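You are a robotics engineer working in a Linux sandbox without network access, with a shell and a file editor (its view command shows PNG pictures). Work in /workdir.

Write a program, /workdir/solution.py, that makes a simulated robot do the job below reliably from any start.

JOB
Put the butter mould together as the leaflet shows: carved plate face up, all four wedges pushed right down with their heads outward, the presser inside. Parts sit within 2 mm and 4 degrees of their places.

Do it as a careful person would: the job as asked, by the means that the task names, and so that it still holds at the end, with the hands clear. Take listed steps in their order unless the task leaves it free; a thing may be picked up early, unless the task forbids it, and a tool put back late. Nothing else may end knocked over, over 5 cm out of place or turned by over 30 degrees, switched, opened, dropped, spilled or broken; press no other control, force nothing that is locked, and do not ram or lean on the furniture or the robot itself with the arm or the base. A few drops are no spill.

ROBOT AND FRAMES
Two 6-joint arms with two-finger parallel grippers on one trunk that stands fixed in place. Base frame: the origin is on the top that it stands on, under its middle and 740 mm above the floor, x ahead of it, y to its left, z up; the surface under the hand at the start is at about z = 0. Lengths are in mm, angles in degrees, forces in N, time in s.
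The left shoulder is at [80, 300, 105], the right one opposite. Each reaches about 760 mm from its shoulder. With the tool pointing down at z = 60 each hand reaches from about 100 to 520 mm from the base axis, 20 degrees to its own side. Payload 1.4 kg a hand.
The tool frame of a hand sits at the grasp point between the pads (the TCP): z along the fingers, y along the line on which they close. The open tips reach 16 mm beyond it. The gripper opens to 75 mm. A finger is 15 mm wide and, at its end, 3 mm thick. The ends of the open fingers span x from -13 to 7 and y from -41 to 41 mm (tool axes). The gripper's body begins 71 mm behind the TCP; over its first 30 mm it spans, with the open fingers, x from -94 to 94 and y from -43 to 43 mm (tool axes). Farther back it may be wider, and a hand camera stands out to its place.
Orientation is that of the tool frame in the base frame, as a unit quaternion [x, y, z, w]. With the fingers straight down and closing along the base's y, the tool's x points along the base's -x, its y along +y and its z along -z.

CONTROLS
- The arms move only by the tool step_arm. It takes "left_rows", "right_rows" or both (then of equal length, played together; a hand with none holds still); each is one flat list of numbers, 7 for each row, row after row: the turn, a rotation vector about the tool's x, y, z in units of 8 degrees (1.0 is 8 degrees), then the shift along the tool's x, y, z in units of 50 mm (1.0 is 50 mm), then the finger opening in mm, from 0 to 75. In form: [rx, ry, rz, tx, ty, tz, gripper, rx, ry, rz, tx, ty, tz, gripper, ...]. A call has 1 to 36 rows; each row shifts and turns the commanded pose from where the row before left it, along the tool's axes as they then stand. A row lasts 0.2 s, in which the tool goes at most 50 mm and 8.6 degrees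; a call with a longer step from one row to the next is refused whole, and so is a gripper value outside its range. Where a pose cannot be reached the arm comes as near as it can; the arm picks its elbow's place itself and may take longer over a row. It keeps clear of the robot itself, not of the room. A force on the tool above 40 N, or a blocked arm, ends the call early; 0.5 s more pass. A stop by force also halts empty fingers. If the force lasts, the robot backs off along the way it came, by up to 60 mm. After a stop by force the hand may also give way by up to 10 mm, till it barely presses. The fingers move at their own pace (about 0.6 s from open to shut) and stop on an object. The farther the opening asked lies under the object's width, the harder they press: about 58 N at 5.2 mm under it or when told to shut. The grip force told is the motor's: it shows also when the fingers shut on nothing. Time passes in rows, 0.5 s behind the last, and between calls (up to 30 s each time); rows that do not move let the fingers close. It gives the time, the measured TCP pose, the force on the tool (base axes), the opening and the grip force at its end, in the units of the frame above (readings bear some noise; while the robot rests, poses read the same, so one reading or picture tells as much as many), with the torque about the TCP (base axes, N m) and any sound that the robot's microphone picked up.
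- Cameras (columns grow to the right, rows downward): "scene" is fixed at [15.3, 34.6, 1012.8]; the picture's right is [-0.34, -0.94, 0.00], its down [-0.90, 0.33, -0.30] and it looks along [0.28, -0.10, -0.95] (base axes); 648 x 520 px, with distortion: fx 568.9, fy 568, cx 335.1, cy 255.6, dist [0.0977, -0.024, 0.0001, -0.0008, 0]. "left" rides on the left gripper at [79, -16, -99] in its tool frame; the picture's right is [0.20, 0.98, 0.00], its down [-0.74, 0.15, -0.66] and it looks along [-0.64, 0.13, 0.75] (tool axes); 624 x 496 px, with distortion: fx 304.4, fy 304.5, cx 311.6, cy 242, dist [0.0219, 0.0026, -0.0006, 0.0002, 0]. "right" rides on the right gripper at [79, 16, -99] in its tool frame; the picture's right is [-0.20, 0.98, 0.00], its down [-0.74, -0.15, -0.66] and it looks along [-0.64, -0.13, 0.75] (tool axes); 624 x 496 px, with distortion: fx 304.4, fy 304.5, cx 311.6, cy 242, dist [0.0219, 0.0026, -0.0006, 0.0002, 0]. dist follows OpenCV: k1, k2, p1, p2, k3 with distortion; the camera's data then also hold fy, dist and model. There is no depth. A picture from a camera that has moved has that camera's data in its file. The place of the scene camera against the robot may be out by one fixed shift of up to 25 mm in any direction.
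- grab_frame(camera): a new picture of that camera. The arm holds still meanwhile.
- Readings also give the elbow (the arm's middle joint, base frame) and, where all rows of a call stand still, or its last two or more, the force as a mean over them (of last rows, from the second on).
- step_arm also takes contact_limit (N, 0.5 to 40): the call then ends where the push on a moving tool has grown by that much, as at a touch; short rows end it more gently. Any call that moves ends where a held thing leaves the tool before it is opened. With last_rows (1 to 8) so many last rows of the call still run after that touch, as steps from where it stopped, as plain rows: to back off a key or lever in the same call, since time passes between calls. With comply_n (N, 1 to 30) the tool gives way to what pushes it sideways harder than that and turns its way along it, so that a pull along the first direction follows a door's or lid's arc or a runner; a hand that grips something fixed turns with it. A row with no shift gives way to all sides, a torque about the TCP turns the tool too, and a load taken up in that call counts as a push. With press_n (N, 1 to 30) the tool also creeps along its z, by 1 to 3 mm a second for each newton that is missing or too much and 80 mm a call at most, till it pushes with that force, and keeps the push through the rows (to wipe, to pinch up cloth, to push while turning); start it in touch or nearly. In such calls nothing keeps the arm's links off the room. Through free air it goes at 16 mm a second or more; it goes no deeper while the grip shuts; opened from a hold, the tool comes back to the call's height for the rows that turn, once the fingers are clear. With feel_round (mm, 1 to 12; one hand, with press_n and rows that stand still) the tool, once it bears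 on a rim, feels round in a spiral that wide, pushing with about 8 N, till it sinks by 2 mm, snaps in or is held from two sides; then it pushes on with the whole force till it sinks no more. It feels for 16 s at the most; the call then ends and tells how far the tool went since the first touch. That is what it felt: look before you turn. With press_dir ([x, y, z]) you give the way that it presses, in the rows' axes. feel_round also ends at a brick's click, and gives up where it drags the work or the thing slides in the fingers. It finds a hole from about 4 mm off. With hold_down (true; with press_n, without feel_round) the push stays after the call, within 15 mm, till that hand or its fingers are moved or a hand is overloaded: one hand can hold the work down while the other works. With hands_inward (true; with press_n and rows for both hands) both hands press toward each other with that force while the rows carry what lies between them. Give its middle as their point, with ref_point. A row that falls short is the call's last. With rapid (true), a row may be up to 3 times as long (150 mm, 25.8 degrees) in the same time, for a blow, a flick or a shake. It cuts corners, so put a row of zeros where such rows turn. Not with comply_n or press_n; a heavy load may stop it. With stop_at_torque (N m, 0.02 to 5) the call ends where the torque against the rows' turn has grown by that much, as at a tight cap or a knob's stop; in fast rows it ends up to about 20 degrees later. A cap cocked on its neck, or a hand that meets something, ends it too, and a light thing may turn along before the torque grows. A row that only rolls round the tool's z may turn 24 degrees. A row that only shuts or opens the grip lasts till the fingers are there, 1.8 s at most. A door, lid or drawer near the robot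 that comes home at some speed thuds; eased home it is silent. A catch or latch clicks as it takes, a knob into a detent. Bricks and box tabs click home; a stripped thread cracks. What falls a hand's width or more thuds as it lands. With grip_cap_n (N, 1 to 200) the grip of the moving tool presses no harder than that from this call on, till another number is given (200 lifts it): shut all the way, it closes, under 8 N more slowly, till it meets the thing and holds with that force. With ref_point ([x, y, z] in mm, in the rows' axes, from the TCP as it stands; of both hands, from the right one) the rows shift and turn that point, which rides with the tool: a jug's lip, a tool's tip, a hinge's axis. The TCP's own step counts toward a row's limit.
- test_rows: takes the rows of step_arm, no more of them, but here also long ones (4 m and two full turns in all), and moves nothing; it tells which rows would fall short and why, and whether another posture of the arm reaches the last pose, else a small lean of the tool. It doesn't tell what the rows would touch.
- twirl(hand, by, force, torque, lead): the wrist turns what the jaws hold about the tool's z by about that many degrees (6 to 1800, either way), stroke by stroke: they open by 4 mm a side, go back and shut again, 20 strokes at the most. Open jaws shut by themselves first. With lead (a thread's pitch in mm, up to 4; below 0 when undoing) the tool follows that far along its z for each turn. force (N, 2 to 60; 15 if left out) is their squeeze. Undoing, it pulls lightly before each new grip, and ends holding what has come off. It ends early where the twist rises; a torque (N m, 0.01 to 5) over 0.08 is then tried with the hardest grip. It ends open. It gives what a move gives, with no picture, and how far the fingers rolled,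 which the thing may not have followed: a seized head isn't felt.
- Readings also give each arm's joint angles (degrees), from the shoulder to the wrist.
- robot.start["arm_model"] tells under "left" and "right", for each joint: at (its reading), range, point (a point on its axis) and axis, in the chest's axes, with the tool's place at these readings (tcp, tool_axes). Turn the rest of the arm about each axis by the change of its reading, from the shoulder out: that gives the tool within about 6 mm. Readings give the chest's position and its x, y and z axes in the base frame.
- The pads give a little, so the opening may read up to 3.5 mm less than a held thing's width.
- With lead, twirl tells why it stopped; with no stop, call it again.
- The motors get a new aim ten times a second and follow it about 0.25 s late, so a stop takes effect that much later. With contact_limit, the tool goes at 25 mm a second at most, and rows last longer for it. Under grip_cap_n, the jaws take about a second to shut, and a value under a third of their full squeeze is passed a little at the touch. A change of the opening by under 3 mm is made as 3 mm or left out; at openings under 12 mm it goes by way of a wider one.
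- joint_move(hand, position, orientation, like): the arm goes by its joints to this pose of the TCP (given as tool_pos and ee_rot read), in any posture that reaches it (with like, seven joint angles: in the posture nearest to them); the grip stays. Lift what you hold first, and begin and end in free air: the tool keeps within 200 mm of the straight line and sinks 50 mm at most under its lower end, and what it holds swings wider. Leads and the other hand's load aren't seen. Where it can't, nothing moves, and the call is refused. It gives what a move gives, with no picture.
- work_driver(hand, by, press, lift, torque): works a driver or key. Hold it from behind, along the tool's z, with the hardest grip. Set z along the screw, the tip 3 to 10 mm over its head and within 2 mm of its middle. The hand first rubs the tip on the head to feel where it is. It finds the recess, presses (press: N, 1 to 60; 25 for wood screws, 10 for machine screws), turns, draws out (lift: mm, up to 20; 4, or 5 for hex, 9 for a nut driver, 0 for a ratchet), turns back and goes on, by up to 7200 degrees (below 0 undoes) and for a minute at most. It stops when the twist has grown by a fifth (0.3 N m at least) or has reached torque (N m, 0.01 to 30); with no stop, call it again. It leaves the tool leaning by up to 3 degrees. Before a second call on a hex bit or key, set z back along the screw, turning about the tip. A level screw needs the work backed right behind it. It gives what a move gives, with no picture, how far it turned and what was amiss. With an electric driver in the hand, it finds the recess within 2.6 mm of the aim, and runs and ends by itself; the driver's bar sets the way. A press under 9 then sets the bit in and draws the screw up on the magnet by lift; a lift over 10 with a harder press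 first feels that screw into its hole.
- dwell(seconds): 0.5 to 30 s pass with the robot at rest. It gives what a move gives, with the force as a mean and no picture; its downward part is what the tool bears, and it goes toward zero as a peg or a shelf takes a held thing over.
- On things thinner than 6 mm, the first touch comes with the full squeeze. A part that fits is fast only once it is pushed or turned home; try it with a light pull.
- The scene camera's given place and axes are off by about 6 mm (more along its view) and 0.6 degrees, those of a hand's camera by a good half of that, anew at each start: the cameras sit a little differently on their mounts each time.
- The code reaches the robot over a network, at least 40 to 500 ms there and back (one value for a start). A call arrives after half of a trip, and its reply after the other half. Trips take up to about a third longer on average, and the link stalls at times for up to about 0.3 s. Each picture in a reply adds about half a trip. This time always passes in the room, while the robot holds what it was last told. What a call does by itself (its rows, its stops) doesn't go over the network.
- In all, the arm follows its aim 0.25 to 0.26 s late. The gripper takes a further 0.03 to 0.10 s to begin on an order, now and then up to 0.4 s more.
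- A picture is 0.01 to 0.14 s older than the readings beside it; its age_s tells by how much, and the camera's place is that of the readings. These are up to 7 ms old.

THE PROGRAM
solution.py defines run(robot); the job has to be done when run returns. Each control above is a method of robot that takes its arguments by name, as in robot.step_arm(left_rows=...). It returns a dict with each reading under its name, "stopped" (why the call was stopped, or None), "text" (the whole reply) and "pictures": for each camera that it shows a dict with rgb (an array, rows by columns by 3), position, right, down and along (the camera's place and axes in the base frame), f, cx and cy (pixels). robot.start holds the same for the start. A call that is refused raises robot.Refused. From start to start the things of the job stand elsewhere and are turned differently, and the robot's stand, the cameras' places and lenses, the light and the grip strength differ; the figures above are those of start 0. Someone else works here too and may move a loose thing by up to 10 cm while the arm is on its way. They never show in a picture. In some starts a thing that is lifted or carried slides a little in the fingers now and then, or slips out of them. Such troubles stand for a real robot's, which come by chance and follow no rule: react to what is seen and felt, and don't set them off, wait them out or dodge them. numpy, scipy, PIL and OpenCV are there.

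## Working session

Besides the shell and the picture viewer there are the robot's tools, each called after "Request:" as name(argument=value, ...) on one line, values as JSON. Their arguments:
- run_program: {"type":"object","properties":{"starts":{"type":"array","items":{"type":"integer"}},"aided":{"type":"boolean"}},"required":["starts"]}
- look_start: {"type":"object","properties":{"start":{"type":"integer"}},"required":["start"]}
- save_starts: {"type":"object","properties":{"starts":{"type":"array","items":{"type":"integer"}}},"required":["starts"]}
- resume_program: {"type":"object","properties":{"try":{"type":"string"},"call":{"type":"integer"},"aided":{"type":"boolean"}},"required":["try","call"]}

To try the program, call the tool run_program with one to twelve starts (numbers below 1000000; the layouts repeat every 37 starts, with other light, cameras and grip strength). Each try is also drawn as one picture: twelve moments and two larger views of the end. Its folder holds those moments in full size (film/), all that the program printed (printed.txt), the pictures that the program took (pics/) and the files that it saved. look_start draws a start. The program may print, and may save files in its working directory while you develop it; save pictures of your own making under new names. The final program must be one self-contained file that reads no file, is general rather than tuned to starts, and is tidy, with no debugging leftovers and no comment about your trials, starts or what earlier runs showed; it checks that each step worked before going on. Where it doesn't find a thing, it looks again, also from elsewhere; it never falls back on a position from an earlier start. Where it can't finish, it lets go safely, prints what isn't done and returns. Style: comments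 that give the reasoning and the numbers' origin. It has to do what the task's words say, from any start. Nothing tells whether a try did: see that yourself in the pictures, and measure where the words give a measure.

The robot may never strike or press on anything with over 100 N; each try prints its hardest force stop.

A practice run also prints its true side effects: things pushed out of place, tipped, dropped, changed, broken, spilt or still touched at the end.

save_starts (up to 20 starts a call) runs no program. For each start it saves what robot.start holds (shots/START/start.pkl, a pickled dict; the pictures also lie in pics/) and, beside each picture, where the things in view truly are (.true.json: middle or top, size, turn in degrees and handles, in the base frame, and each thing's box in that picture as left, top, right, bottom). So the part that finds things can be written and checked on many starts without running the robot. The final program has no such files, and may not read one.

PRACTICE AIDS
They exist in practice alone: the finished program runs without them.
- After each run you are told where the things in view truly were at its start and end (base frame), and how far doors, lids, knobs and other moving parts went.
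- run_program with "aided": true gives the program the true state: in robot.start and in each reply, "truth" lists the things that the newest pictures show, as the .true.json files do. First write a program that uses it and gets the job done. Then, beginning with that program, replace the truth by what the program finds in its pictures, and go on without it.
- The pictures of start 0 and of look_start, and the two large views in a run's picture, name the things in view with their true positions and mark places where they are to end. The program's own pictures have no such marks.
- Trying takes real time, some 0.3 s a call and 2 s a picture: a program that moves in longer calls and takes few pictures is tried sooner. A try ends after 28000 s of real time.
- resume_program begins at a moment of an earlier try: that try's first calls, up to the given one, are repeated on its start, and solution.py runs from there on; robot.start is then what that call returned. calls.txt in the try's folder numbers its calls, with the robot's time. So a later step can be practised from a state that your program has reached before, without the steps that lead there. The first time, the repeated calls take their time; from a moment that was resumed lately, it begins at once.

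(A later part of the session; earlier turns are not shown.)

```bash
cd /workdir/dev; cat src/70_plan.py
```

```text
# ---------------------------------------------------------------------------
# Planning: which hand takes which part, how, and to which seat
# ---------------------------------------------------------------------------


class Grip:
    """The tool's pose in a part's frame. Leaning about the closing line is what extends an arm's reach."""

    def __init__(self, pose, width, opening, cost=0.0):
        self.pose, self.width, self.opening, self.cost = pose, width, opening, cost


def from_above(point, yaws, width, opening, toward_camera=0.0, penalty=0.0):
    return [Grip(shift(*point) @ rz(yaw) @ shift(-toward_camera) @ ry(lean) @ DOWN, width, opening,
                 (lean / 20) ** 2 + penalty) for yaw in yaws for lean in range(-65, 41, 5)]


GRIPS = {
    "plate": from_above((0, 0, TIP + 1.5), (0, 180), 56, 75),
    # Held 15 mm off its middle, a side shows its near tenon to the camera.
    "side": from_above((0, 0, 60), (0, 180), 15, 32, 15),
    "end": from_above((0, 0, 66), (0, 180), 14, 30, 5),
    "wedge": from_above((10, 0, 70), (0, 180), 7, 25) + from_above((9.8, 0, 70), (90, 270), 20, 33, penalty=1),
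    "presser": from_above((0, 0, 74), range(0, 360, 15), 28, 55),
    # A leaning hand clears the wedges only near the block's end.
    "block": from_above((0, 0, 24), (0, 180), 44, 66) + from_above((0, 0, 24), (0, 180), 44, 66, 45, 1),
}
# How far a part must rise, without turning, to come free of where it stands.
LIFT = {"plate": 15, "side": 18, "end": 18, "wedge": 30, "presser": 15, "block": 15}


class Seat:
    """A place for a part, on a holder or on the table (None).

    poses: one, or two where the part fits either way round. From there, hover is
    the shift at which it is free of all else, and gate the shift just short of the
    first touch. rim is the height of the last edge that it must get past, and last
    the height at which it is let go.
    """

    def __init__(self, kind, holder, poses, hover, gate, rim=0.0, last=0.0):
        self.kind, self.holder, self.poses, self.rim, self.last = kind, holder, poses, rim, last
        self.hover, self.gate = np.array(hover, float), np.array(gate, float)

    def frame(self):
        return self.holder.pose() if self.holder else np.eye(4)

    def way_in(self, pose):
        return [self.frame() @ shift(*step) @ pose for step in (self.hover, self.gate, (0, 0, self.last))]


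def mould_seats(board):
    """The leaflet's steps in order, each with its seats."""
    def either_way(x, y, z, yaw=0):
        return [shift(x, y, z) @ rz(yaw + half) for half in (0, 180)]

    # The wedge's head comes to rest on the tenon, and its back against the end. It is
    # let go 15 mm early, because leaning fingers would meet the end's top.
    wedge_z = GROOVE_FLOOR + TENON_TOP - 37.8
    return [
        [Seat("plate", board, either_way(0, 0, BOARD_TOP), (0, 0, 18), (0, 0, 12), 5)],
        [Seat("side", board, either_way(0, y * SIDE_Y, GROOVE_FLOOR), (0, 4 * y, 22), (0, y, 9), 5) for y in BOTH],
        [Seat("end", board, either_way(x * 77, 0, BOARD_TOP, 90), (x * 50, 0, 10), (x * 45, 0, 2)) for x in BOTH],
        [Seat("wedge", board, [shift(x * 84, y * SIDE_Y, wedge_z) @ rz(90 - 90 * x)], (x * 7, 0, 46), (x * 3, 0, 42),
              37.8, 15) for x in BOTH for y in BOTH],
        [Seat("presser", board, either_way(0, 0, PLATE_TOP), (0, 0, 73), (0, 0, 69), 54)]]


def table_seat(thing, pose):
    return Seat(thing.kind, None, [pose], (0, 0, 25), (0, 0, 8))


class Plan:
    def __init__(self, cost, hand, part, grip, seat, pose):
        self.cost, self.hand, self.part, self.grip, self.seat, self.pose = cost, hand, part, grip, seat, pose

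    def tool(self, step):
        """Where the tool must be for the held part to be at its seat, moved by step in the holder's axes."""
        return self.seat.frame() @ step @ self.pose @ inv(self.part.values[self.part])

    def miss(self):
        """The part's shift and turn from its seat, in the holder's axes."""
        pose = inv(self.seat.frame()) @ self.part.pose()
        return np.r_[pose[:3, 3] - self.pose[:3, 3], vector_of(pose @ inv(self.pose))[3:]]


def grips_for(part):
    if part.held:
        return [Grip(inv(part.values[part]), part.parent.load_gap, min(part.parent.load_gap + 15, 75))]
    return GRIPS[part.kind]


def strain(bench, part, poses):
    """A cost for each hand and grip with the part at all these poses: high near a joint's limit."""
    tools = np.array(poses)[..., None, :, :] @ np.array([grip.pose for grip in grips_for(part)])
    rooms = np.stack([hand.joints(tools)[1] for hand in bench.hands], -2).min(0)
    return np.where(rooms > (0.5 if part.held else 3), 12 / np.maximum(rooms, 0.5), np.inf)


def access(bench, part, poses, ignore=()):
    """The strain, but infinite where the open hand would touch something."""
    costs, grips = strain(bench, part, poses), grips_for(part)
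    for h, g in zip(*np.nonzero(np.isfinite(costs))):
        points = apply(grips[g].pose, bench.hands[h].points(grips[g].opening))
        points = np.vstack([apply(pose, points) for pose in poses])
        slack = 2 if part.held else 0   # a part that is held already must go where it can
        if points[:, 2].min() < 0.5 - slack or bench.clearance(points, ignore, 3.0) < 2 - slack:
            costs[h, g] = np.inf
    return costs


def taking(bench, part):
    if part.root.held:
        return np.array([[0.0 if hand is part.parent else np.inf] for hand in bench.hands])
    here = part.pose()
    lifted = strain(bench, part, [shift(z=LIFT[part.kind]) @ here])
    return np.maximum(access(bench, part, [here]), lifted) + [grip.cost for grip in GRIPS[part.kind]]


def placing(bench, part, seat):
    return np.array([access(bench, part, seat.way_in(pose), bench.group(part)) for pose in seat.poses])


def cheapest(bench, part, seat, costs):
    p, h, g = np.unravel_index(costs.argmin(), costs.shape)
    return Plan(costs[p, h, g], bench.hands[h], part, grips_for(part)[g], seat, seat.poses[p])


def free_spots(bench, thing):
    """Poses on the table, between the arms and short of the leaflet, with room for the thing."""
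    rest = RESTS[thing.kind][0]
    points = np.vstack([apply(rest @ inv(thing.pose()) @ member.pose(), member.solid.points[::4])
                        for member in bench.group(thing)])
    spots = [shift(x, y) @ rz(yaw) for x in range(190, 400, 40) for y in range(-400, 401, 40)
             for yaw in range(0, 360, 15)]
    return np.array([spot @ rest for spot in spots if apply(spot, points)[:, 0].max() < AHEAD - 40
                     and bench.clearance(apply(spot, points), bench.group(thing), 30) > 25])


def detour(bench, parts, seats):
    """A move to a spot on the table from which the seats can be reached; wedges go there in their block."""
    part = parts[0]
    mover = bench.block if part.parent is bench.block else part
    spots, take = free_spots(bench, mover), taking(bench, mover)
    if not len(spots):
        raise Setback(f"no room to set the {mover.kind} down")
    first = (strain(bench, mover, [spots, shift(z=25) @ spots]) + take).min((1, 2))
    spots, first = spots[np.isfinite(first)], first[np.isfinite(first)]
    # What comes next is judged as if the hand had let go.
    before, parent = bench.belief.state(), mover.parent
    there = spots @ inv(mover.pose()) @ part.pose()
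    bench.put(mover, None, shift(z=-500), 0)
    again = strain(bench, part, [there, shift(z=LIFT[part.kind]) @ there]) + [grip.cost for grip in GRIPS[part.kind]]
    onward = np.array([(again + placing(bench, part, seat).min(0)).min((1, 2)) for seat in seats])
    mover.parent = parent
    bench.belief.restore(before)
    # Serving one seat matters most; failing that, a spot where the next grip is easy helps.
    costs = first + np.minimum(onward.min(0), 50 + again.min((1, 2)))
    costs += np.minimum(onward, 25).sum(0) * (mover is not part) + np.linalg.norm(
        spots[:, :2, 3] - mover.pose()[:2, 3], axis=1) / 200
    for spot in spots[np.argsort(costs)[:40]]:
        seat = table_seat(mover, spot)
        plan = cheapest(bench, mover, seat, take + placing(bench, mover, seat))
        if np.isfinite(plan.cost):
            return plan
    raise Setback(f"no hand can move the {mover.kind}")


def next_plan(bench, parts, seats):
    """The next move of a step. Like parts go to whichever seats leave the easiest moves for all of them."""
    parts = [part for part in parts if part.held] or parts
    takes = [taking(bench, part) for part in parts]
    places = [placing(bench, parts[0], seat) for seat in seats]
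    plans = [[cheapest(bench, part, seat, take + place) for seat, place in zip(seats, places)]
             for part, take in zip(parts, takes)]
    choices = [[row[k] for row, k in zip(plans, order)]
               for order in itertools.permutations(range(len(seats)), len(parts))]
    plan = min(min(choices, key=lambda choice: sum(min(plan.cost, 50) for plan in choice)), key=lambda plan: plan.cost)
    return plan if np.isfinite(plan.cost) else detour(bench, parts, seats)
```

```bash
cd /workdir/dev; cat later/80_job.py; cat debug.py; cat x1.py x2.py
```

```text
# ---------------------------------------------------------------------------
# The job
# ---------------------------------------------------------------------------

IN_HAND = np.array([0.8, 0.5, 0.6, 1.0, 0.8, 0.8])
PRESS = 4.0  # mm beyond a touch; the soft arm then presses with about 1 N for each
# How far a seated part can lie off its place: mm and degrees.
PLAY = np.array([0.6, 0.6, 0.15, 0.4, 0.3, 0.4])


def take(bench, plan):
    hand, part, grip = plan.hand, plan.part, plan.grip
    hand.opening = grip.opening
    bench.go_above(hand, part.pose() @ grip.pose)
    bench.look(hand)
    bench.sink(hand, part.pose() @ grip.pose, 34)
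    bench.look(hand)
    bench.sink(hand, part.pose() @ grip.pose, 5, settle=True)
    bench.look(hand)
    hand.move(part.pose() @ grip.pose, speed=CREEP, shaking=True)
    before = inv(hand.pose()) @ part.pose()
    hand.grip(0)
    error = vector_of(before @ grip.pose)
    print("grip error", error, "gap", hand.gap)
    bench.put(part, hand, pose_of(error * [1, 0, 1, 0, 1, 0]) @ inv(grip.pose), IN_HAND)
    hand.load = part
    hand.move(shift(z=LIFT[part.kind]) @ hand.pose())
    bench.look(hand)


def tool_for(bench, plan, step):
    """Where the tool must be for the held part to be at its seat, shifted by step."""
    return bench.board.pose() @ step @ plan.pose @ inv(bench.belief.values[plan.part])


def miss_of(bench, plan):
    """The part's shift and turn from its seat, in the board's axes."""
    pose = inv(bench.board.pose()) @ plan.part.pose()
    return np.r_[pose[:3, 3] - plan.pose[:3, 3], vector_of(pose @ inv(plan.pose))[3:]]


def line_up(bench, plan):
    """Brings the part to the gate, looking and correcting till it is there within a millimetre."""
    gate = plan.seat.gate
    for _ in range(3):
        plan.hand.move(tool_for(bench, plan, gate), settle=True)
        bench.look(plan.hand)
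        miss = miss_of(bench, plan) - np.r_[gate[:3, 3], 0, 0, 0]
        print("line up", miss)
        if norm(miss[:3]) < 1.2 and abs(miss[5]) < 0.6:
            break


def bring(bench, plan):
    hand = plan.hand
    bench.go_above(hand, tool_for(bench, plan, plan.seat.hover))
    bench.look(hand)
    bench.sink(hand, tool_for(bench, plan, plan.seat.hover), 0, settle=True)
    bench.look(hand)


def circle_on(bench, plan, radius):
    """Rubs the part round on the rim that it stands on, tipped so that its leading edge can drop in."""
    height = miss_of(bench, plan)[2] - PRESS
    centre, goals = shift(*plan.pose[:3, 3]), []
    for angle in range(0, 405, 45):
        tipped = centre @ rz(angle) @ shift(radius) @ ry(0.4 * radius) @ rz(-angle) @ inv(centre)
        goals.append(tool_for(bench, plan, shift(z=height) @ tipped))
    plan.hand.move(*goals, tool_for(bench, plan, shift(z=height)), speed=1.5 * CREEP)


def lower_in(bench, plan):
    """Lowers the part into its seat. Returns whether it got there."""
    hand, seat = plan.hand, plan.seat
    line_up(bench, plan)
    for stage in seat.stages:
        beyond = PRESS if stage == 0 else 0
        hand.move(tool_for(bench, plan, shift(seat.gate[0, 3] * (stage > 20), 0, miss_of(bench, plan)[2] - 1)),
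                  tool_for(bench, plan, shift(seat.gate[0, 3] * (stage > 20), 0, stage - beyond)), speed=CREEP, shaking=True)
        print("stage", stage, miss_of(bench, plan), force(hand))
        for radius in (3.0, 4.0, 5.0, 6.0, None):
            if miss_of(bench, plan)[2] < stage + 2.5:
                break
            if radius is None:
                return False
            circle_on(bench, plan, radius)
            print("circle", radius, miss_of(bench, plan), force(hand))
    bench.belief.loosen(bench.board, flat(1.0, 0.3))
    bench.look(hand)
    print("seen", miss_of(bench, plan))
    return True


def slide_on(bench, plan):
    hand, out = plan.hand, np.sign(plan.pose[0, 3])
    line_up(bench, plan)
    for x in (26, -PRESS):
        hand.move(tool_for(bench, plan, shift(out * (abs(miss_of(bench, plan)[0]) - 1), 0, 0.5)),
                  tool_for(bench, plan, shift(out * x, 0, 0.5)), speed=CREEP, shaking=True)
        print("slid", x, miss_of(bench, plan), force(hand))
        bench.belief.loosen(bench.board, flat(3.0, 1.0))
        bench.look(hand)
        print("seen", miss_of(bench, plan))
    return True


def let_go(bench, plan):
    hand, part = plan.hand, plan.part
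    hand.relax()
    hand.grip(min(75, plan.grip.width + 14))
    hand.load = None
    bench.put(part, bench.board, plan.pose, np.array([1.5, 1.5, 6 if part.kind == "wedge" else 2, 1.5, 1.5, 1.5]))
    part.seat = plan.seat
    hand.follow(bench.rise(hand, hand.pose(), hand.points(75), 115), SLOW)
    hand.grip(75)
    bench.look(hand, [part])
    print("placed", part.kind, miss_of(bench, plan))
    if part.kind != "wedge":
        bench.put(part, bench.board, plan.pose, PLAY)

# ===== development only =====
import pickle, time, traceback
np.set_printoptions(suppress=True, precision=2, linewidth=170)
DBG = dict(n=0, fits=[], log=[], t0=time.time())
def overlay_all(view, fits, z=1.5, gamma=.75):
    im = (255*(np.clip(view.rgb[:,:,::-1],0,255)/255.)**gamma).astype(np.uint8)
    im = cv2.resize(im,None,fx=z,fy=z,interpolation=cv2.INTER_CUBIC)
    for fit in fits:
        e = Edges(view, fit.items, fit._poses, 3)
        if not len(e.pixels): continue
        o,w = edge_peaks(*e.strength(view,3),3); m = (w*np.exp(-.5*(o/.7)**2)).max(1)
        for (u,v),mm,b in zip((e.pixels+.5)*z-.5,m,e.bare):
            cv2.circle(im,(int(u*8),int(v*8)),5,((0,255,0) if b else (255,255,0)) if mm>.15 else (0,0,255),-1,cv2.LINE_AA,3)
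    return np.ascontiguousarray(im[::-1,::-1])
_polish = Fit.polish
def polish(self,*a,**k):
    _polish(self,*a,**k); self._poses = self.poses_of(self.x); DBG['fits'].append(self); return self
Fit.polish = polish
_accept = ThingFit.accept
def accept(self):
    self._ok = True; _accept(self)
ThingFit.accept = accept
_picture = Hand.picture
def picture(self):
    DBG['view'] = _picture(self); return DBG['view']
Hand.picture = picture
def describe(f): return ('' if hasattr(f,'_ok') else 'REJ ')+' '.join('%s %d/%.2f'%(t.kind[:3],c,s/c) for t,i,c,s in zip(f.things,f.items,f.count,f.found) if i.fitted and c)
def record(self, hand, tag, t0):
    n = DBG['n']; DBG['n'] += 1
    print('  %s %d %s call %d (%.1fs) %s'%(tag,n,hand.side[0],DBG.get('calls',0),time.process_time()-t0,' | '.join(describe(f) for f in DBG['fits'][-9:])))
    fits = [f for f in DBG['fits'] if hasattr(f,'_ok')]
    done = {t for f in fits for t,i in zip(f.things,f.items) if i.fitted}
    for f in DBG['fits'][::-1]:
        ts = {t for t,i in zip(f.things,f.items) if i.fitted}
        if not ts & done and (tag=='look' or not fits): fits.append(f); done |= ts
    cv2.imwrite('look%03d.jpg'%n, overlay_all(DBG['view'], fits), [1,80])
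    V = self.belief.values
    DBG['log'].append(dict(n=n, side=hand.side, call=DBG.get('calls',0), pic=DBG.get('pic'), q=hand.q.copy(), gap=hand.gap, camera=hand.camera(), mount=V[hand.mount], offsets=V[hand.offsets],
        things=[(t.kind, t.pose(), t.held) for t in self.things if t.known], truth=DBG.get('truth')))
    DBG['fits'] = []
_look = Bench.look
def look(self, hand, *a, **k):
    DBG['fits'] = []; t0 = time.process_time()
    seen = _look(self, hand, *a, **k); DBG['hand'] = hand
    record(self, hand, 'look', t0); return seen
Bench.look = look
_identify = Bench.identify
def identify(self, *a):
    t0 = time.process_time(); _identify(self, *a); record(self, DBG['hand'], 'IDENT', t0)
Bench.identify = identify
_likely = Bench.likely_places
def likely(self, *a):
    t0 = time.process_time(); p = _likely(self, *a)
    print('   places (%.1fs)'%(time.process_time()-t0), ' '.join('%s %.2f (%d,%d,%d)'%(t.kind[:3],s,*T[:2,3],yaw_of(T)) for s,t,T in p[:8])); return p
Bench.likely_places = likely
_carved = looks_carved
def looks_carved(view, pose):
    points = apply(pose, grid(-42, 42, -22, 22, 11, 11, 2)); size = int(16 * view.focal[0] / norm(pose[:3, 3])) | 1; light = view.rgb.sum(-1)
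    darker = light / (cv2.morphologyEx(light, cv2.MORPH_CLOSE, np.ones((size, size))) + 1)
    print('   carved %.2f'%np.mean(sample(darker, view.project(points)[None]) < 0.82)); return _carved(view, pose)
_forget = Bench.forget
def forget(self, thing): print('   FORGET', thing.kind); _forget(self, thing)
Bench.forget = forget
class Spy:
    def __init__(s, robot): s.r = robot; s.start = robot.start; s.Refused = robot.Refused
    def __getattr__(s, name):
        f = getattr(s.r, name)
        def call(**k):
            r = f(**k); DBG['calls'] = DBG.get('calls',0)+1
            if name == 'grab_frame': DBG['pic'] = {a:b for a,b in r['pictures'][k['camera']].items() if a!='rgb'}
            else: DBG['reply'] = r
            if r.get('truth'): DBG['truth'] = r['truth']
            if r.get('stopped'): print('   STOPPED', DBG['calls'], r['stopped'])
            for key in r:
                if 'sound' in key or 'hear' in key: print('   SOUND', DBG['calls'], key, r[key])
            return r
        return call
def truth_pose(t):
    n=t['name'];c=t['centre'];T=shift(c[0],c[1],t['foot_top_z'][0])@rz(t['yaw'])
    k={'mould board':'board','carved plate':'plate','mould side':'side','arched mould end':'end','wedge':'wedge','butter presser':'presser','wedge block':'block','drying rack':'rack','butter mould leaflet':'leaflet'}[n]
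    if k=='end': T=T@rz(90)
    if k=='wedge': T=T@shift(-10)
    return k,T
def force(hand): return np.array(DBG['reply'][hand.side+'_wrist_force'])
def truth_survey(bench, truth):
    P = dict(truth_pose(t) for t in truth)
    for k in ('board','plate','presser','block','rack'): bench.put(bench.all(k)[0], None, P[k], flat(2,1))
_run = run
_print = print
LINES = []
def print(*a): LINES.append(' '.join(str(x) for x in a))
def run(robot):
    try: _run(Spy(robot))
    except BaseException: print('CRASH', traceback.format_exc()); raise
    finally:
        pickle.dump(DBG['log'], open('log.pkl','wb')); open('debug.txt','w').write('\n'.join(LINES)+'\n')
        _print(' / '.join(l.strip()[:70] for l in LINES if l[:1] != ' ' and not l.startswith('PLAN'))[-500:])
def run(robot):
    bench=Bench(robot); bench.search()
    print('FOUND', ' '.join('%s (%.0f,%.0f,%.0f)'%(t.kind,*t.pose()[:2,3],yaw_of(t.pose())) for t in bench.things if t.root is t and t.known), 'missing', [t.kind for t in bench.missing()])
def run(robot):
    bench=Bench(robot); D=[]
    for hand in bench.hands:
        bench.park(hand)
    for hand in bench.hands:
        sg=SIGN[hand.side]
        q0=np.array([-20*sg,8,78,75,5,20.])
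        bench.cross(hand,q0)
        def go(aims,tag,**k):
            hand.play(aims,**k); D.append((hand.side,tag,hand.aim.copy(),hand.q.copy(),force(hand)))
        rng=np.random.default_rng(1)
        go([q0],'w')
        for k in range(6):
            s=rng.choice([-1,1],6)
            go([q0+s*a for a in(.7,1.4,1.4)],'out')
            go([q0+s*a for a in(1,.6,.3,0)],'slow')
            go([q0],'wait')
        for k in range(6):
            s=rng.choice([-1,1],6)
            go([q0+s*a for a in(.7,1.4,1.4)],'out')
            go([q0+s*a for a in(0,-.7,.55,-.45,.35,-.25,.15,0)],'degauss')
            go([q0],'wait2')
        bench.park(hand)
    pickle.dump(D,open('D.pkl','wb'))
```

```bash
cd /workdir/dev; cat src/30_vision.py src/35_woodmap.py; cat sim.py dry.py feas2.py ed.py lk.py build.py
```

```text
# ---------------------------------------------------------------------------
# Seeing: the edges of known shapes are fitted to the edges in a picture
# ---------------------------------------------------------------------------


class View:
    """One picture with its lens, and the pose that the robot gives for it."""

    def __init__(self, picture):
        self.rgb = np.asarray(picture["rgb"]).astype(np.float32)
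        self.height, self.width = self.rgb.shape[:2]
        self.focal = np.array([picture["f"], picture.get("fy", picture["f"])], float)
        self.centre = np.array([picture["cx"], picture["cy"]], float)
        self.dist = np.array(picture.get("dist", np.zeros(5)), float)
        self.given = shift(*picture["position"])
        axes = np.array([picture["right"], picture["down"], picture["along"]], float).T
        self.given[:3, :3] = Rotation.from_matrix(axes).as_matrix()
        # Red against blue tells wood (about 0.35) from the grey top and the
        # black fingers (about 0), in sun and in shade alike.
        soft = cv2.GaussianBlur(self.rgb, (0, 0), 0.8)
        self.warmth = (soft[..., 0] - soft[..., 2]) / (soft[..., 0] + soft[..., 2] + 12)
        self.layers = np.dstack([self.rgb, self.warmth])

    def project(self, points):
        x, y = (points[..., :2] / np.maximum(points[..., 2:], 1.0)).T
        r2 = np.minimum(x * x + y * y, 4.0)
        k1, k2, p1, p2, k3 = self.dist
        radial = 1 + r2 * (k1 + r2 * (k2 + r2 * k3))
        u = x * radial + 2 * p1 * x * y + p2 * (r2 + 2 * x * x)
        v = y * radial + 2 * p2 * x * y + p1 * (r2 + 2 * y * y)
        return np.array([u, v]).T * self.focal + self.centre

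    def rays(self, pixels):
        plain = ((np.asarray(pixels, float) - self.centre) / self.focal).reshape(-1, 1, 2)
        return np.c_[cv2.undistortPoints(plain, np.eye(3), self.dist)[:, 0], np.ones(len(plain))]

    def on_top(self, rays):
        """Which rays end on the open top, short of the leaflet and the wooden walls."""
        rays, eye = rays @ self.given[:3, :3].T, self.given[:3, 3]
        x, y, _ = (eye + rays * eye[2] / np.maximum(-rays[:, 2:], 1e-6)).T
        return (x > -40) & (x < 640) & (np.abs(y) < 700)

    def shows(self, pixels, border=3):
        return np.all((pixels >= border) & (pixels <= [self.width - 1 - border, self.height - 1 - border]), -1)


def sample(image, pixels):
    pixels = pixels.astype(np.float32)
    return cv2.remap(image, pixels[..., 0], pixels[..., 1], cv2.INTER_LINEAR, borderMode=cv2.BORDER_REPLICATE)


class Item:
    """A solid as it takes part in a fit: wooden or not, fitted or only hiding others."""

    def __init__(self, solid, fitted=True, wooden=True, grow=0.0):
        self.solid, self.fitted, self.wooden, self.grow = solid, fitted, wooden, grow


class Edges:
    """The points of the items' edges that a camera sees, for poses in the camera's frame."""

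    def __init__(self, view, items, poses, spacing):
        owner, index, points, tangents, outward = [], [], [], [], []
        for k, (item, T) in enumerate(zip(items, poses)):
            if not item.fitted:
                continue
            solid = item.solid
            sight = unit(inv(T)[:3, 3] - solid.points)
            a, b = (solid.face_a * sight).sum(1), (solid.face_b * sight).sum(1)
            rim = (a * b < 0) & (solid.bend > 0)
            # Gentle bends show as an outline only, and so does all of a black finger.
            crease = (np.minimum(a, b) > 0) & (np.abs(solid.bend) > 35) & item.wooden
            P = apply(T, solid.points)
            chosen = np.flatnonzero((rim | crease) & (P[:, 2] > 30) & view.shows(view.project(P)))
            owner.append(np.full(len(chosen), k))
            index.append(chosen)
            points.append(P[chosen])
            tangents.append(solid.tangents[chosen] @ T[:3, :3].T)
            outward.append(((solid.face_a + solid.face_b) * rim[:, None])[chosen] @ T[:3, :3].T)
        self.owner, self.index = np.concatenate(owner), np.concatenate(index)
        self.points, tangents, outward = np.vstack(points), np.vstack(tangents), np.vstack(outward)
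        self.pixels = view.project(self.points)
        run = view.project(self.points + tangents) - self.pixels
        self.normals = unit(run)[:, ::-1] * [1, -1]
        side = ((view.project(self.points + 0.1 * outward) - self.pixels) * self.normals).sum(1)
        self.normals[side < 0] *= -1
        self.rim = np.abs(outward).sum(1) > 0
        self.foreshortened = np.linalg.norm(run, axis=1) * self.points[:, 2] / view.focal[0] < 0.2
        self.bare = np.zeros(len(self.owner), bool)
        if not len(self.owner):
            return
        # One point for each cell of the picture, so that far things count no more than they show.
        cell = np.c_[self.pixels // spacing, self.owner, np.abs(self.normals[:, 0]) > 0.7]
        self._keep(np.isin(np.arange(len(cell)), np.unique(cell, axis=0, return_index=True)[1]) & ~self.foreshortened)
        if not len(self.owner):
            return
        seen, covered = np.ones(len(self.owner), bool), np.zeros(len(self.owner), bool)
        beside = view.rays(self.pixels + 2.5 * self.normals)
        for k, (item, T) in enumerate(zip(items, poses)):
            eye = inv(T)[:3, 3]
            hit = item.solid.first_hit(eye, self.points @ T[:3, :3], -0.05 if item.fitted else item.grow)
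            seen &= hit > 1 - 0.5 / self.points[:, 2]
            if item.wooden:
                covered |= np.isfinite(item.solid.first_hit(eye, beside @ T[:3, :3]))
        # Where wood stands against the bare top, the picture must get less warm outward.
        self.bare = self.rim & ~covered & view.on_top(beside) & np.array([item.wooden for item in items])[self.owner]
        self._keep(seen)

    def _keep(self, mask):
        for name, column in vars(self).items():
            setattr(self, name, column[mask])

    def strength(self, view, reach):
        """How much of an edge there is (0 to 1), and its gradient, at half pixels along each normal."""
        offsets = np.arange(-reach - 1.5, reach + 1.6, 0.5)
        tangents = self.normals[:, ::-1] * [1, -1]
        line = self.pixels[:, None] + offsets[:, None] * self.normals[:, None]
        profile = sum(sample(view.layers, line + t * tangents[:, None]) for t in (-2, -1, 0, 1, 2)) / 5
        inner, outer = profile[:, :-6] + profile[:, 1:-5] + profile[:, 2:-4], \
            profile[:, 6:] + profile[:, 5:-1] + profile[:, 4:-2]
        step = (inner - outer) / 3
        near = profile[:, 1:-5] + 2 * profile[:, 2:-4] - 2 * profile[:, 4:-2] - profile[:, 5:-1]
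        gradient = np.linalg.norm(near[..., :3], axis=-1)
        contrast = np.linalg.norm(step[..., :3], axis=-1) / (np.linalg.norm(inner + outer, axis=-1) / 6 + 25)
        any_edge = contrast ** 2 / (contrast ** 2 + 0.06 ** 2)
        wood_edge = np.clip(step[..., 3] / 0.1, 0, 1)
        return np.where(self.bare[:, None], wood_edge, 0.6 * any_edge), gradient


def edge_peaks(strength, gradient, reach):
    """The offsets of the gradient's peaks, to a fraction of a pixel, with their strengths."""
    left, middle, right = gradient[:, :-2], gradient[:, 1:-1], gradient[:, 2:]
    peak = (middle > left) & (middle >= right)
    fraction = np.clip((left - right) / np.minimum(2 * (left - 2 * middle + right), -1e-6), -0.5, 0.5)
    offsets = -reach + 0.5 * (np.arange(1, gradient.shape[1] - 1) + fraction)
    weights = np.where(peak, strength[:, 1:-1], 0)
    best = np.argsort(-weights, axis=1)[:, :max(3, int(reach * 0.6))]
    return np.take_along_axis(offsets, best, 1), np.take_along_axis(weights, best, 1)


class Fit:
    """Fits items to a picture.

    poses_of(x) gives each item's pose in the camera's frame. The unknowns x
    are scaled so that they are expected at 0 give or take 1.
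    """

    # Neighbouring points err alike, so about six of them count as one measurement.
    SHARE = 1 / 6
    BEVEL = 0.25  # mm by which a rounded edge may seem to lie off its line

    def __init__(self, view, items, poses_of, size):
        self.view, self.items, self.poses_of = view, items, poses_of
        self.x, self.information = np.zeros(size), np.eye(size)
        self.count, self.found = np.zeros(len(items)), np.zeros(len(items))

    def _linearise(self, spacing):
        poses = np.array(self.poses_of(self.x))
        edges = Edges(self.view, self.items, poses, spacing)
        back = np.array([inv(T) for T in poses])
        columns = []
        for delta in np.eye(len(self.x)) * 0.01:
            moves = (np.array(self.poses_of(self.x + delta)) @ back)[edges.owner]
            moved = np.einsum("nij,nj->ni", moves[:, :3, :3], edges.points) + moves[:, :3, 3]
            columns.append(((self.view.project(moved) - edges.pixels) * edges.normals).sum(1) / 0.01)
        return edges, np.array(columns).T

    def _descend(self, edges, slopes, offsets, weights, step, widths):
        """Pulls each point toward its nearest strong peaks, with a narrowing tolerance."""
        for pixels in widths:
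            width = np.hypot(pixels, self.BEVEL * self.view.focal[0] / edges.points[:, 2])
            miss = offsets - (slopes @ step)[:, None]
            pull = weights * np.exp(-0.5 * (miss / width[:, None]) ** 2)
            total = pull.sum(1)
            trust = self.SHARE * total / (total + 0.25) / width ** 2
            wanted = (pull * miss).sum(1) / (total + 1e-9)
            information = slopes.T @ (trust[:, None] * slopes) + np.eye(len(step))
            step = step + np.linalg.solve(information, slopes.T @ (trust * wanted) - self.x - step)
        score = self.SHARE * np.log1p(pull.max(1) / 0.15).sum() - 0.5 * norm(self.x + step) ** 2
        return step, score, information, pull.max(1)

    def search(self, within=30.0, tries=2500):
        """Tries many poses that move the edges by about within pixels at most, and takes the best."""
        edges, slopes = self._linearise(7)
        if len(slopes) < 8:
            return self
        effect, axes = np.linalg.eigh(slopes.T @ slopes / len(slopes))
        spread = axes / np.sqrt(1 + np.abs(effect) / within ** 2)
        reach = int(np.clip(2.2 * np.percentile(np.linalg.norm(slopes @ spread, axis=1), 85), 5, 60))
        width = max(1.2, reach / 10)
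        strength, gradient = edges.strength(self.view, reach)
        offsets, weights = edge_peaks(strength, gradient, reach)
        grid = np.arange(-reach - 1, reach + 2)
        table = np.log1p((weights[..., None] * np.exp(-0.5 * ((offsets[..., None] - grid) / width) ** 2)).max(1) / 0.15)
        table[:, [0, -1]] = 0
        random = np.random.default_rng(0)
        steps = random.standard_normal((tries, len(self.x))) @ spread.T * random.uniform(0.3, 1.2, (tries, 1))
        steps[0] = 0
        cells = np.clip(np.rint(steps @ slopes.T).astype(int) + reach + 1, 0, len(grid) - 1)
        scores = table[np.arange(len(slopes)), cells].sum(1)
        widths = np.geomspace(1.5 * width, 1.0, 10)
        found = [self._descend(edges, slopes, offsets, weights, steps[k], widths)
                 for k in [0, *np.argsort(-scores)[:14]]]
        self.x = self.x + max(found, key=lambda result: result[1])[0]
        return self

    def polish(self, rounds=(2.0, 1.0)):
        """Settles on the nearest edges, and counts each item's points in sight and those that found one."""
        for width in rounds:
            edges, slopes = self._linearise(3)
            if len(slopes) < 8:
                return self
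            reach = int(2.5 * width + 1.5)
            offsets, weights = edge_peaks(*edges.strength(self.view, reach), reach)
            step, _, self.information, match = self._descend(
                edges, slopes, offsets, weights, np.zeros(len(self.x)), np.geomspace(width, width * 0.45, 8))
            self.x = self.x + step
        self.count = np.bincount(edges.owner, minlength=len(self.items))
        self.found = np.bincount(edges.owner, match > 0.15, len(self.items))
        return self


class WoodMap:
    """Where a picture shows wood that no known thing explains, laid out over the table.

    A point inside a thing always shows as wood. Of an upright line beside a
    thing, the foot or the top shows as something else. Both hold from any
    side, so one template for each turn of a thing serves the whole table.
    """

    CELL, MARGIN = 5.0, 165.0  # the margin holds the largest template

    def __init__(self, view, camera, items, poses, low, high):
        self.view, self.eye, self.levels = view, inv(camera), {}
        self.X, self.Y = np.meshgrid(*[np.arange(a - self.MARGIN, b + self.MARGIN, self.CELL)
                                       for a, b in zip(low, high)])
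        self.wanted = (self.X >= low[0]) & (self.X <= high[0]) & (self.Y >= low[1]) & (self.Y <= high[1])
        coarse = np.dstack(np.meshgrid(np.arange(2, view.width, 4), np.arange(2, view.height, 4)))
        rays = view.rays(coarse.reshape(-1, 2))
        hidden = np.zeros((2, len(rays)), np.float32)
        for item, T in zip(items, poses):
            hidden[int(item.wooden)] += np.isfinite(item.solid.first_hit(inv(T)[:3, 3], rays @ T[:3, :3],
                                                                         item.grow + 2))
        by_hand, by_wood = (cv2.resize(np.minimum(layer, 1).reshape(coarse.shape[:2]), (view.width, view.height))
                            for layer in hidden)
        # Against the top, whatever the camera's colour cast, wood is warmer by 0.2, or by 0.1 in
        # glaring sun. The leaflet's paper, round its pictures of wood, is 0.05 warmer and much brighter.
        top = view.on_top(rays) & (hidden.sum(0) == 0)
        top |= not top.any()
        light = view.rgb.sum(-1)
        warmer = view.warmth - np.percentile(view.warmth[2::4, 2::4].ravel()[top], 35)
        paper = (warmer > 0.025) & (light > 1.35 * np.percentile(light[2::4, 2::4].ravel()[top], 35))
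        wood = np.clip((warmer - 0.07) / 0.08, 0, 1) * (1 - by_wood)
        image = np.dstack([wood, (1 - wood) * (1 - 0.6 * paper)])
        self.image = (image + (0.5 - image) * by_hand[..., None]).astype(np.float32)

    def level(self, z):
        """For the points at this height: how surely they show as wood, and as the bare top."""
        if z not in self.levels:
            points = apply(self.eye, np.c_[self.X.ravel(), self.Y.ravel(), np.full(self.X.size, z)])
            pixels = self.view.project(points)
            valid = (self.view.shows(pixels, 0) & (points[:, 2] > 30)).reshape(self.X.shape)
            self.levels[z] = sample(self.image, pixels.reshape(*self.X.shape, 2)) * valid[..., None]
        return self.levels[z]

    def places(self, solids, poses, most):
        """The likeliest places of a group of solids: (score up to 2, pose on the table)."""
        corners = np.vstack([apply(T, solid.corners) for solid, T in zip(solids, poses)])
        top = round(corners[:, 2].max())
        heights = sorted({3, max(top // 2, 3), max(top - 5, 3)})
        half = int(np.linalg.norm(corners[:, :2], axis=1).max() / self.CELL) + 5
        x, y = np.meshgrid(*[np.arange(-half, half + 1) * self.CELL] * 2)
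        inside = np.array([np.min([solid.depth(apply(inv(T), np.dstack([x, y, 0 * x + z])))
                                   for solid, T in zip(solids, poses)], 0) < 0.5 for z in heights], np.float32)
        outline = ConvexHull(corners[:, :2]).equations
        beyond = (np.dstack([x, y]) @ outline[:, :2].T + outline[:, 2]).max(-1)
        ring = ((beyond > 3) & (beyond < 15)).astype(np.float32)
        maps = [self.level(z)[..., 0] for z in heights] + [np.maximum(self.level(0)[..., 1], self.level(top)[..., 1])]
        templates = [*inside / inside.sum(), ring / ring.sum()]
        yaws, scores = np.arange(0, 360, 7.5), []
        for yaw in yaws:
            turned = cv2.getRotationMatrix2D((half, half), -yaw, 1.0)
            scores.append(sum(cv2.filter2D(layer, -1, cv2.warpAffine(template, turned, ring.shape),
                                           borderType=cv2.BORDER_CONSTANT)
                              for layer, template in zip(maps, templates)))
        scores, found = np.array(scores) * self.wanted, []
        for _ in range(most):
            k, row, column = np.unravel_index(scores.argmax(), scores.shape)
            found.append((scores[k, row, column], shift(self.X[row, column], self.Y[row, column]) @ rz(yaws[k])))
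            alike = np.abs((yaws - yaws[k] + 180) % 360 - 180) < 50
            scores[alike, max(row - 10, 0):row + 11, max(column - 10, 0):column + 11] = 0
        return found


def looks_carved(view, pose):
    """Whether the top of a plate, at this pose in the camera's frame, shows the carving's dark lines."""
    points = apply(pose, grid(-42, 42, -22, 22, 11, 11, 2))
    size = int(16 * view.focal[0] / norm(pose[:3, 3])) | 1
    light = view.rgb.sum(-1)
    darker = light / (cv2.morphologyEx(light, cv2.MORPH_CLOSE, np.ones((size, size))) + 1)
    return np.mean(sample(darker, view.project(points)[None]) < 0.82) > 0.12
"""Loads src (+debug helpers) and sets up a bench from a saved layout, no robot."""
import sys,pickle,glob,numpy as np
g={}
src=''.join(open(f).read()+'\n' for f in sorted(glob.glob('/workdir/dev/src/*.py')))
if 'def run(' not in src: src+='def run(robot): pass\n'
open('/tmp/simsrc.py','w').write(src+open('/workdir/dev/debug.py').read())
exec(compile(open('/tmp/simsrc.py').read(),'/tmp/simsrc.py','exec'),globals())
LAY=pickle.load(open('/workdir/dev/layouts.pkl','rb'))
class Still:
    def __init__(s,S): s.start=pickle.load(open(f'/workdir/shots/{S}/start.pkl','rb'))
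def bench_for(S):
    b=Bench(Still(S)); truth_survey(b,LAY[S%37]); return b
import builtins, os
pr=builtins.print
def load_run(d):
    """[(log entry, View)] of a run, one for each picture."""
    log=pickle.load(open(d+'/log.pkl','rb')); files=[f for f in sorted(glob.glob(d+'/pics/*.png')) if not os.path.basename(f).startswith('000')]
    out=[];calls=[]
    for L in log:
        key=(L['side'],tuple(L['pic']['position']))
        if not calls or calls[-1]!=(key,L['call']): calls.append((key,L['call']))
        L['file']=files[len(calls)-1] if len(calls)<=len(files) else None
    return log
def view_of(L): return View(dict(L['pic'],rgb=cv2.imread(L['file'])[:,:,::-1]))
"""Runs solution.py on an ideal robot without pictures: catches typos and reach errors."""
import sys,pickle,os,numpy as np
from scipy.spatial.transform import Rotation
os.makedirs('/tmp/dry',exist_ok=True)
g={};exec(compile(open('/workdir/solution.py').read(),'/workdir/solution.py','exec'),g)
S=int(sys.argv[1]);start=pickle.load(open(f'/workdir/shots/{S}/start.pkl','rb'));start['truth']=pickle.load(open('/workdir/dev/layouts.pkl','rb'))[S%37]
os.chdir('/tmp/dry')
class Rb:
    class Refused(Exception): pass
    def __init__(s):
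        s.start=start;s.r={k:v for k,v in start.items() if k not in('pictures','truth')};s.r['stopped']=None;s.T={};s.n=0
        for sd in('left','right'):
            T=g['shift'](*start[sd+'_tool_pos']);T[:3,:3]=Rotation.from_quat(start[sd+'_ee_rot']).as_matrix();s.T[sd]=T
        s.M={sd:g['inv'](s.T[sd])@g['View'](start['pictures'][sd]).given for sd in s.T}
    def step_arm(s,**k):
        for sd in s.T:
            for r in np.reshape(k.get(sd+'_rows',[]),(-1,7)):
                assert np.linalg.norm(r[:3])*8<=8.6 and np.linalg.norm(r[3:6])<=1,r
                s.T[sd]=s.T[sd]@g['pose_of'](np.r_[r[3:6]*50,r[:3]*8]);s.r[sd+'_finger_gap']=r[6];s.r['t']+=.2
                assert g['inverse'](sd,s.T[sd])[1]>-.5,g['inverse'](sd,s.T[sd])
            s.r[sd+'_tool_pos']=list(s.T[sd][:3,3]);s.r[sd+'_ee_rot']=list(Rotation.from_matrix(s.T[sd][:3,:3]).as_quat())
        return dict(s.r)
    def grab_frame(s,camera):
        p=dict(start['pictures'][camera]);C=s.T[camera]@s.M[camera];p.update(rgb=p['rgb']*0,position=C[:3,3],right=C[:3,0],down=C[:3,1],along=C[:3,2])
        return {'pictures':{camera:p},'stopped':None}
r=Rb();g['run'](r);print('t',r.r['t'])
import sys; sys.path.insert(0,'/workdir/dev')
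from sim import *
LEAF=Solid([prism([(-97,0),(97,0),(0,265)],-210,210)],edges=False)
def do(b,parts,seats,out,S):
    lf=[truth_pose(t)[1]@rz(90) for t in LAY[S] if 'leaf' in t['name']]
    for k in range(len(parts)+5):
        waiting=[p for p in parts if p.seat not in seats]
        if not waiting: return
        free=[s for s in seats if all(p.seat is not s for p in parts)]
        try: p=next_plan(b,waiting,free)
        except Setback as e: out.append('FAIL(%s)'%e); break
        lean=np.degrees(np.arccos(-p.grip.pose[2,2])); kind=p.part.kind; tag=''
        if lf:
            pts=apply(p.grip.pose,p.hand.points(p.grip.opening)); 
            d=min(LEAF.depth(apply(inv(lf[0])@shift(z=h)@T,pts)).min() for T in [p.part.pose()]+p.seat.way_in(p.pose) for h in (0,60))
            if d<30: tag='!%d'%d
        out.append('%s%s%d%s%s'%(kind[:2].upper() if p.seat.holder is None else kind[0],p.hand.side[0],round(lean),'w' if kind=='wedge' and p.grip.width>10 else '',tag))
        b.put(p.part,p.seat.holder,p.pose,np.zeros(6)); p.part.seat=p.seat
    else: out.append('LOOP')
    for p,s in zip([p for p in parts if p.seat not in seats],[s for s in seats if all(p.seat is not s for p in parts)]): b.put(p,s.holder,s.poses[0],np.zeros(6)); p.seat=s
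for S in eval(sys.argv[1]):
    b=Bench(Still(S)); L=list(LAY[S])
    if S==1: L.append(dict(name='drying rack',centre=[761,63,10],yaw=-86,foot_top_z=[0,20]))
    truth_survey(b,L); out=[]; home=b.block.pose(); t0=time.time()
    for seats in mould_seats(b.board): do(b,b.all(seats[0].kind),seats,out,S)
    if b.block.seat: do(b,[b.block],[table_seat(b.block,home)],out,S)
    pr(S,' '.join(out),'%.0fs'%(time.time()-t0),flush=True)
def sub(f,a,b,n=1):
    f=f if f.startswith('/') else '/workdir/dev/src/'+f
    s=open(f).read(); assert a in s,(f,a); open(f,'w').write(s.replace(a,b,n))
def between(f,a,b,new):
    f=f if f.startswith('/') else '/workdir/dev/src/'+f
    s=open(f).read(); i=s.index(a); j=s.index(b,i) if b else len(s); open(f,'w').write(s[:i]+new+s[j:])
import sys,cv2,glob
sys.path.insert(0,'/workdir/dev')
from mont import mont
d=glob.glob('/workdir/runs/%03d_*'%int(sys.argv[1]))[0];ims=[]
for i in eval(sys.argv[2]):
    im=cv2.imread(d+'/look%03d.jpg'%i);cv2.putText(im,str(i),(8,40),0,1.4,(0,255,255),3);ims.append(im)
cols=int(sys.argv[3]) if len(sys.argv)>3 else 2
mont(ims,cols,'/workdir/v/m.jpg',float(sys.argv[4]) if len(sys.argv)>4 else min(1,1900/1248/cols))
import glob,sys
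s=''.join(open(f).read()+'\n' for f in sorted(glob.glob('/workdir/dev/src/*.py'))).rstrip('\n')+'\n'
while '\n\n\n\n' in s: s=s.replace('\n\n\n\n','\n\n\n')
for f in sys.argv[1:]: s+=open('/workdir/dev/'+f+'.py').read()
compile(s,'solution.py','exec')
open('/workdir/solution.py','w').write(s)
```

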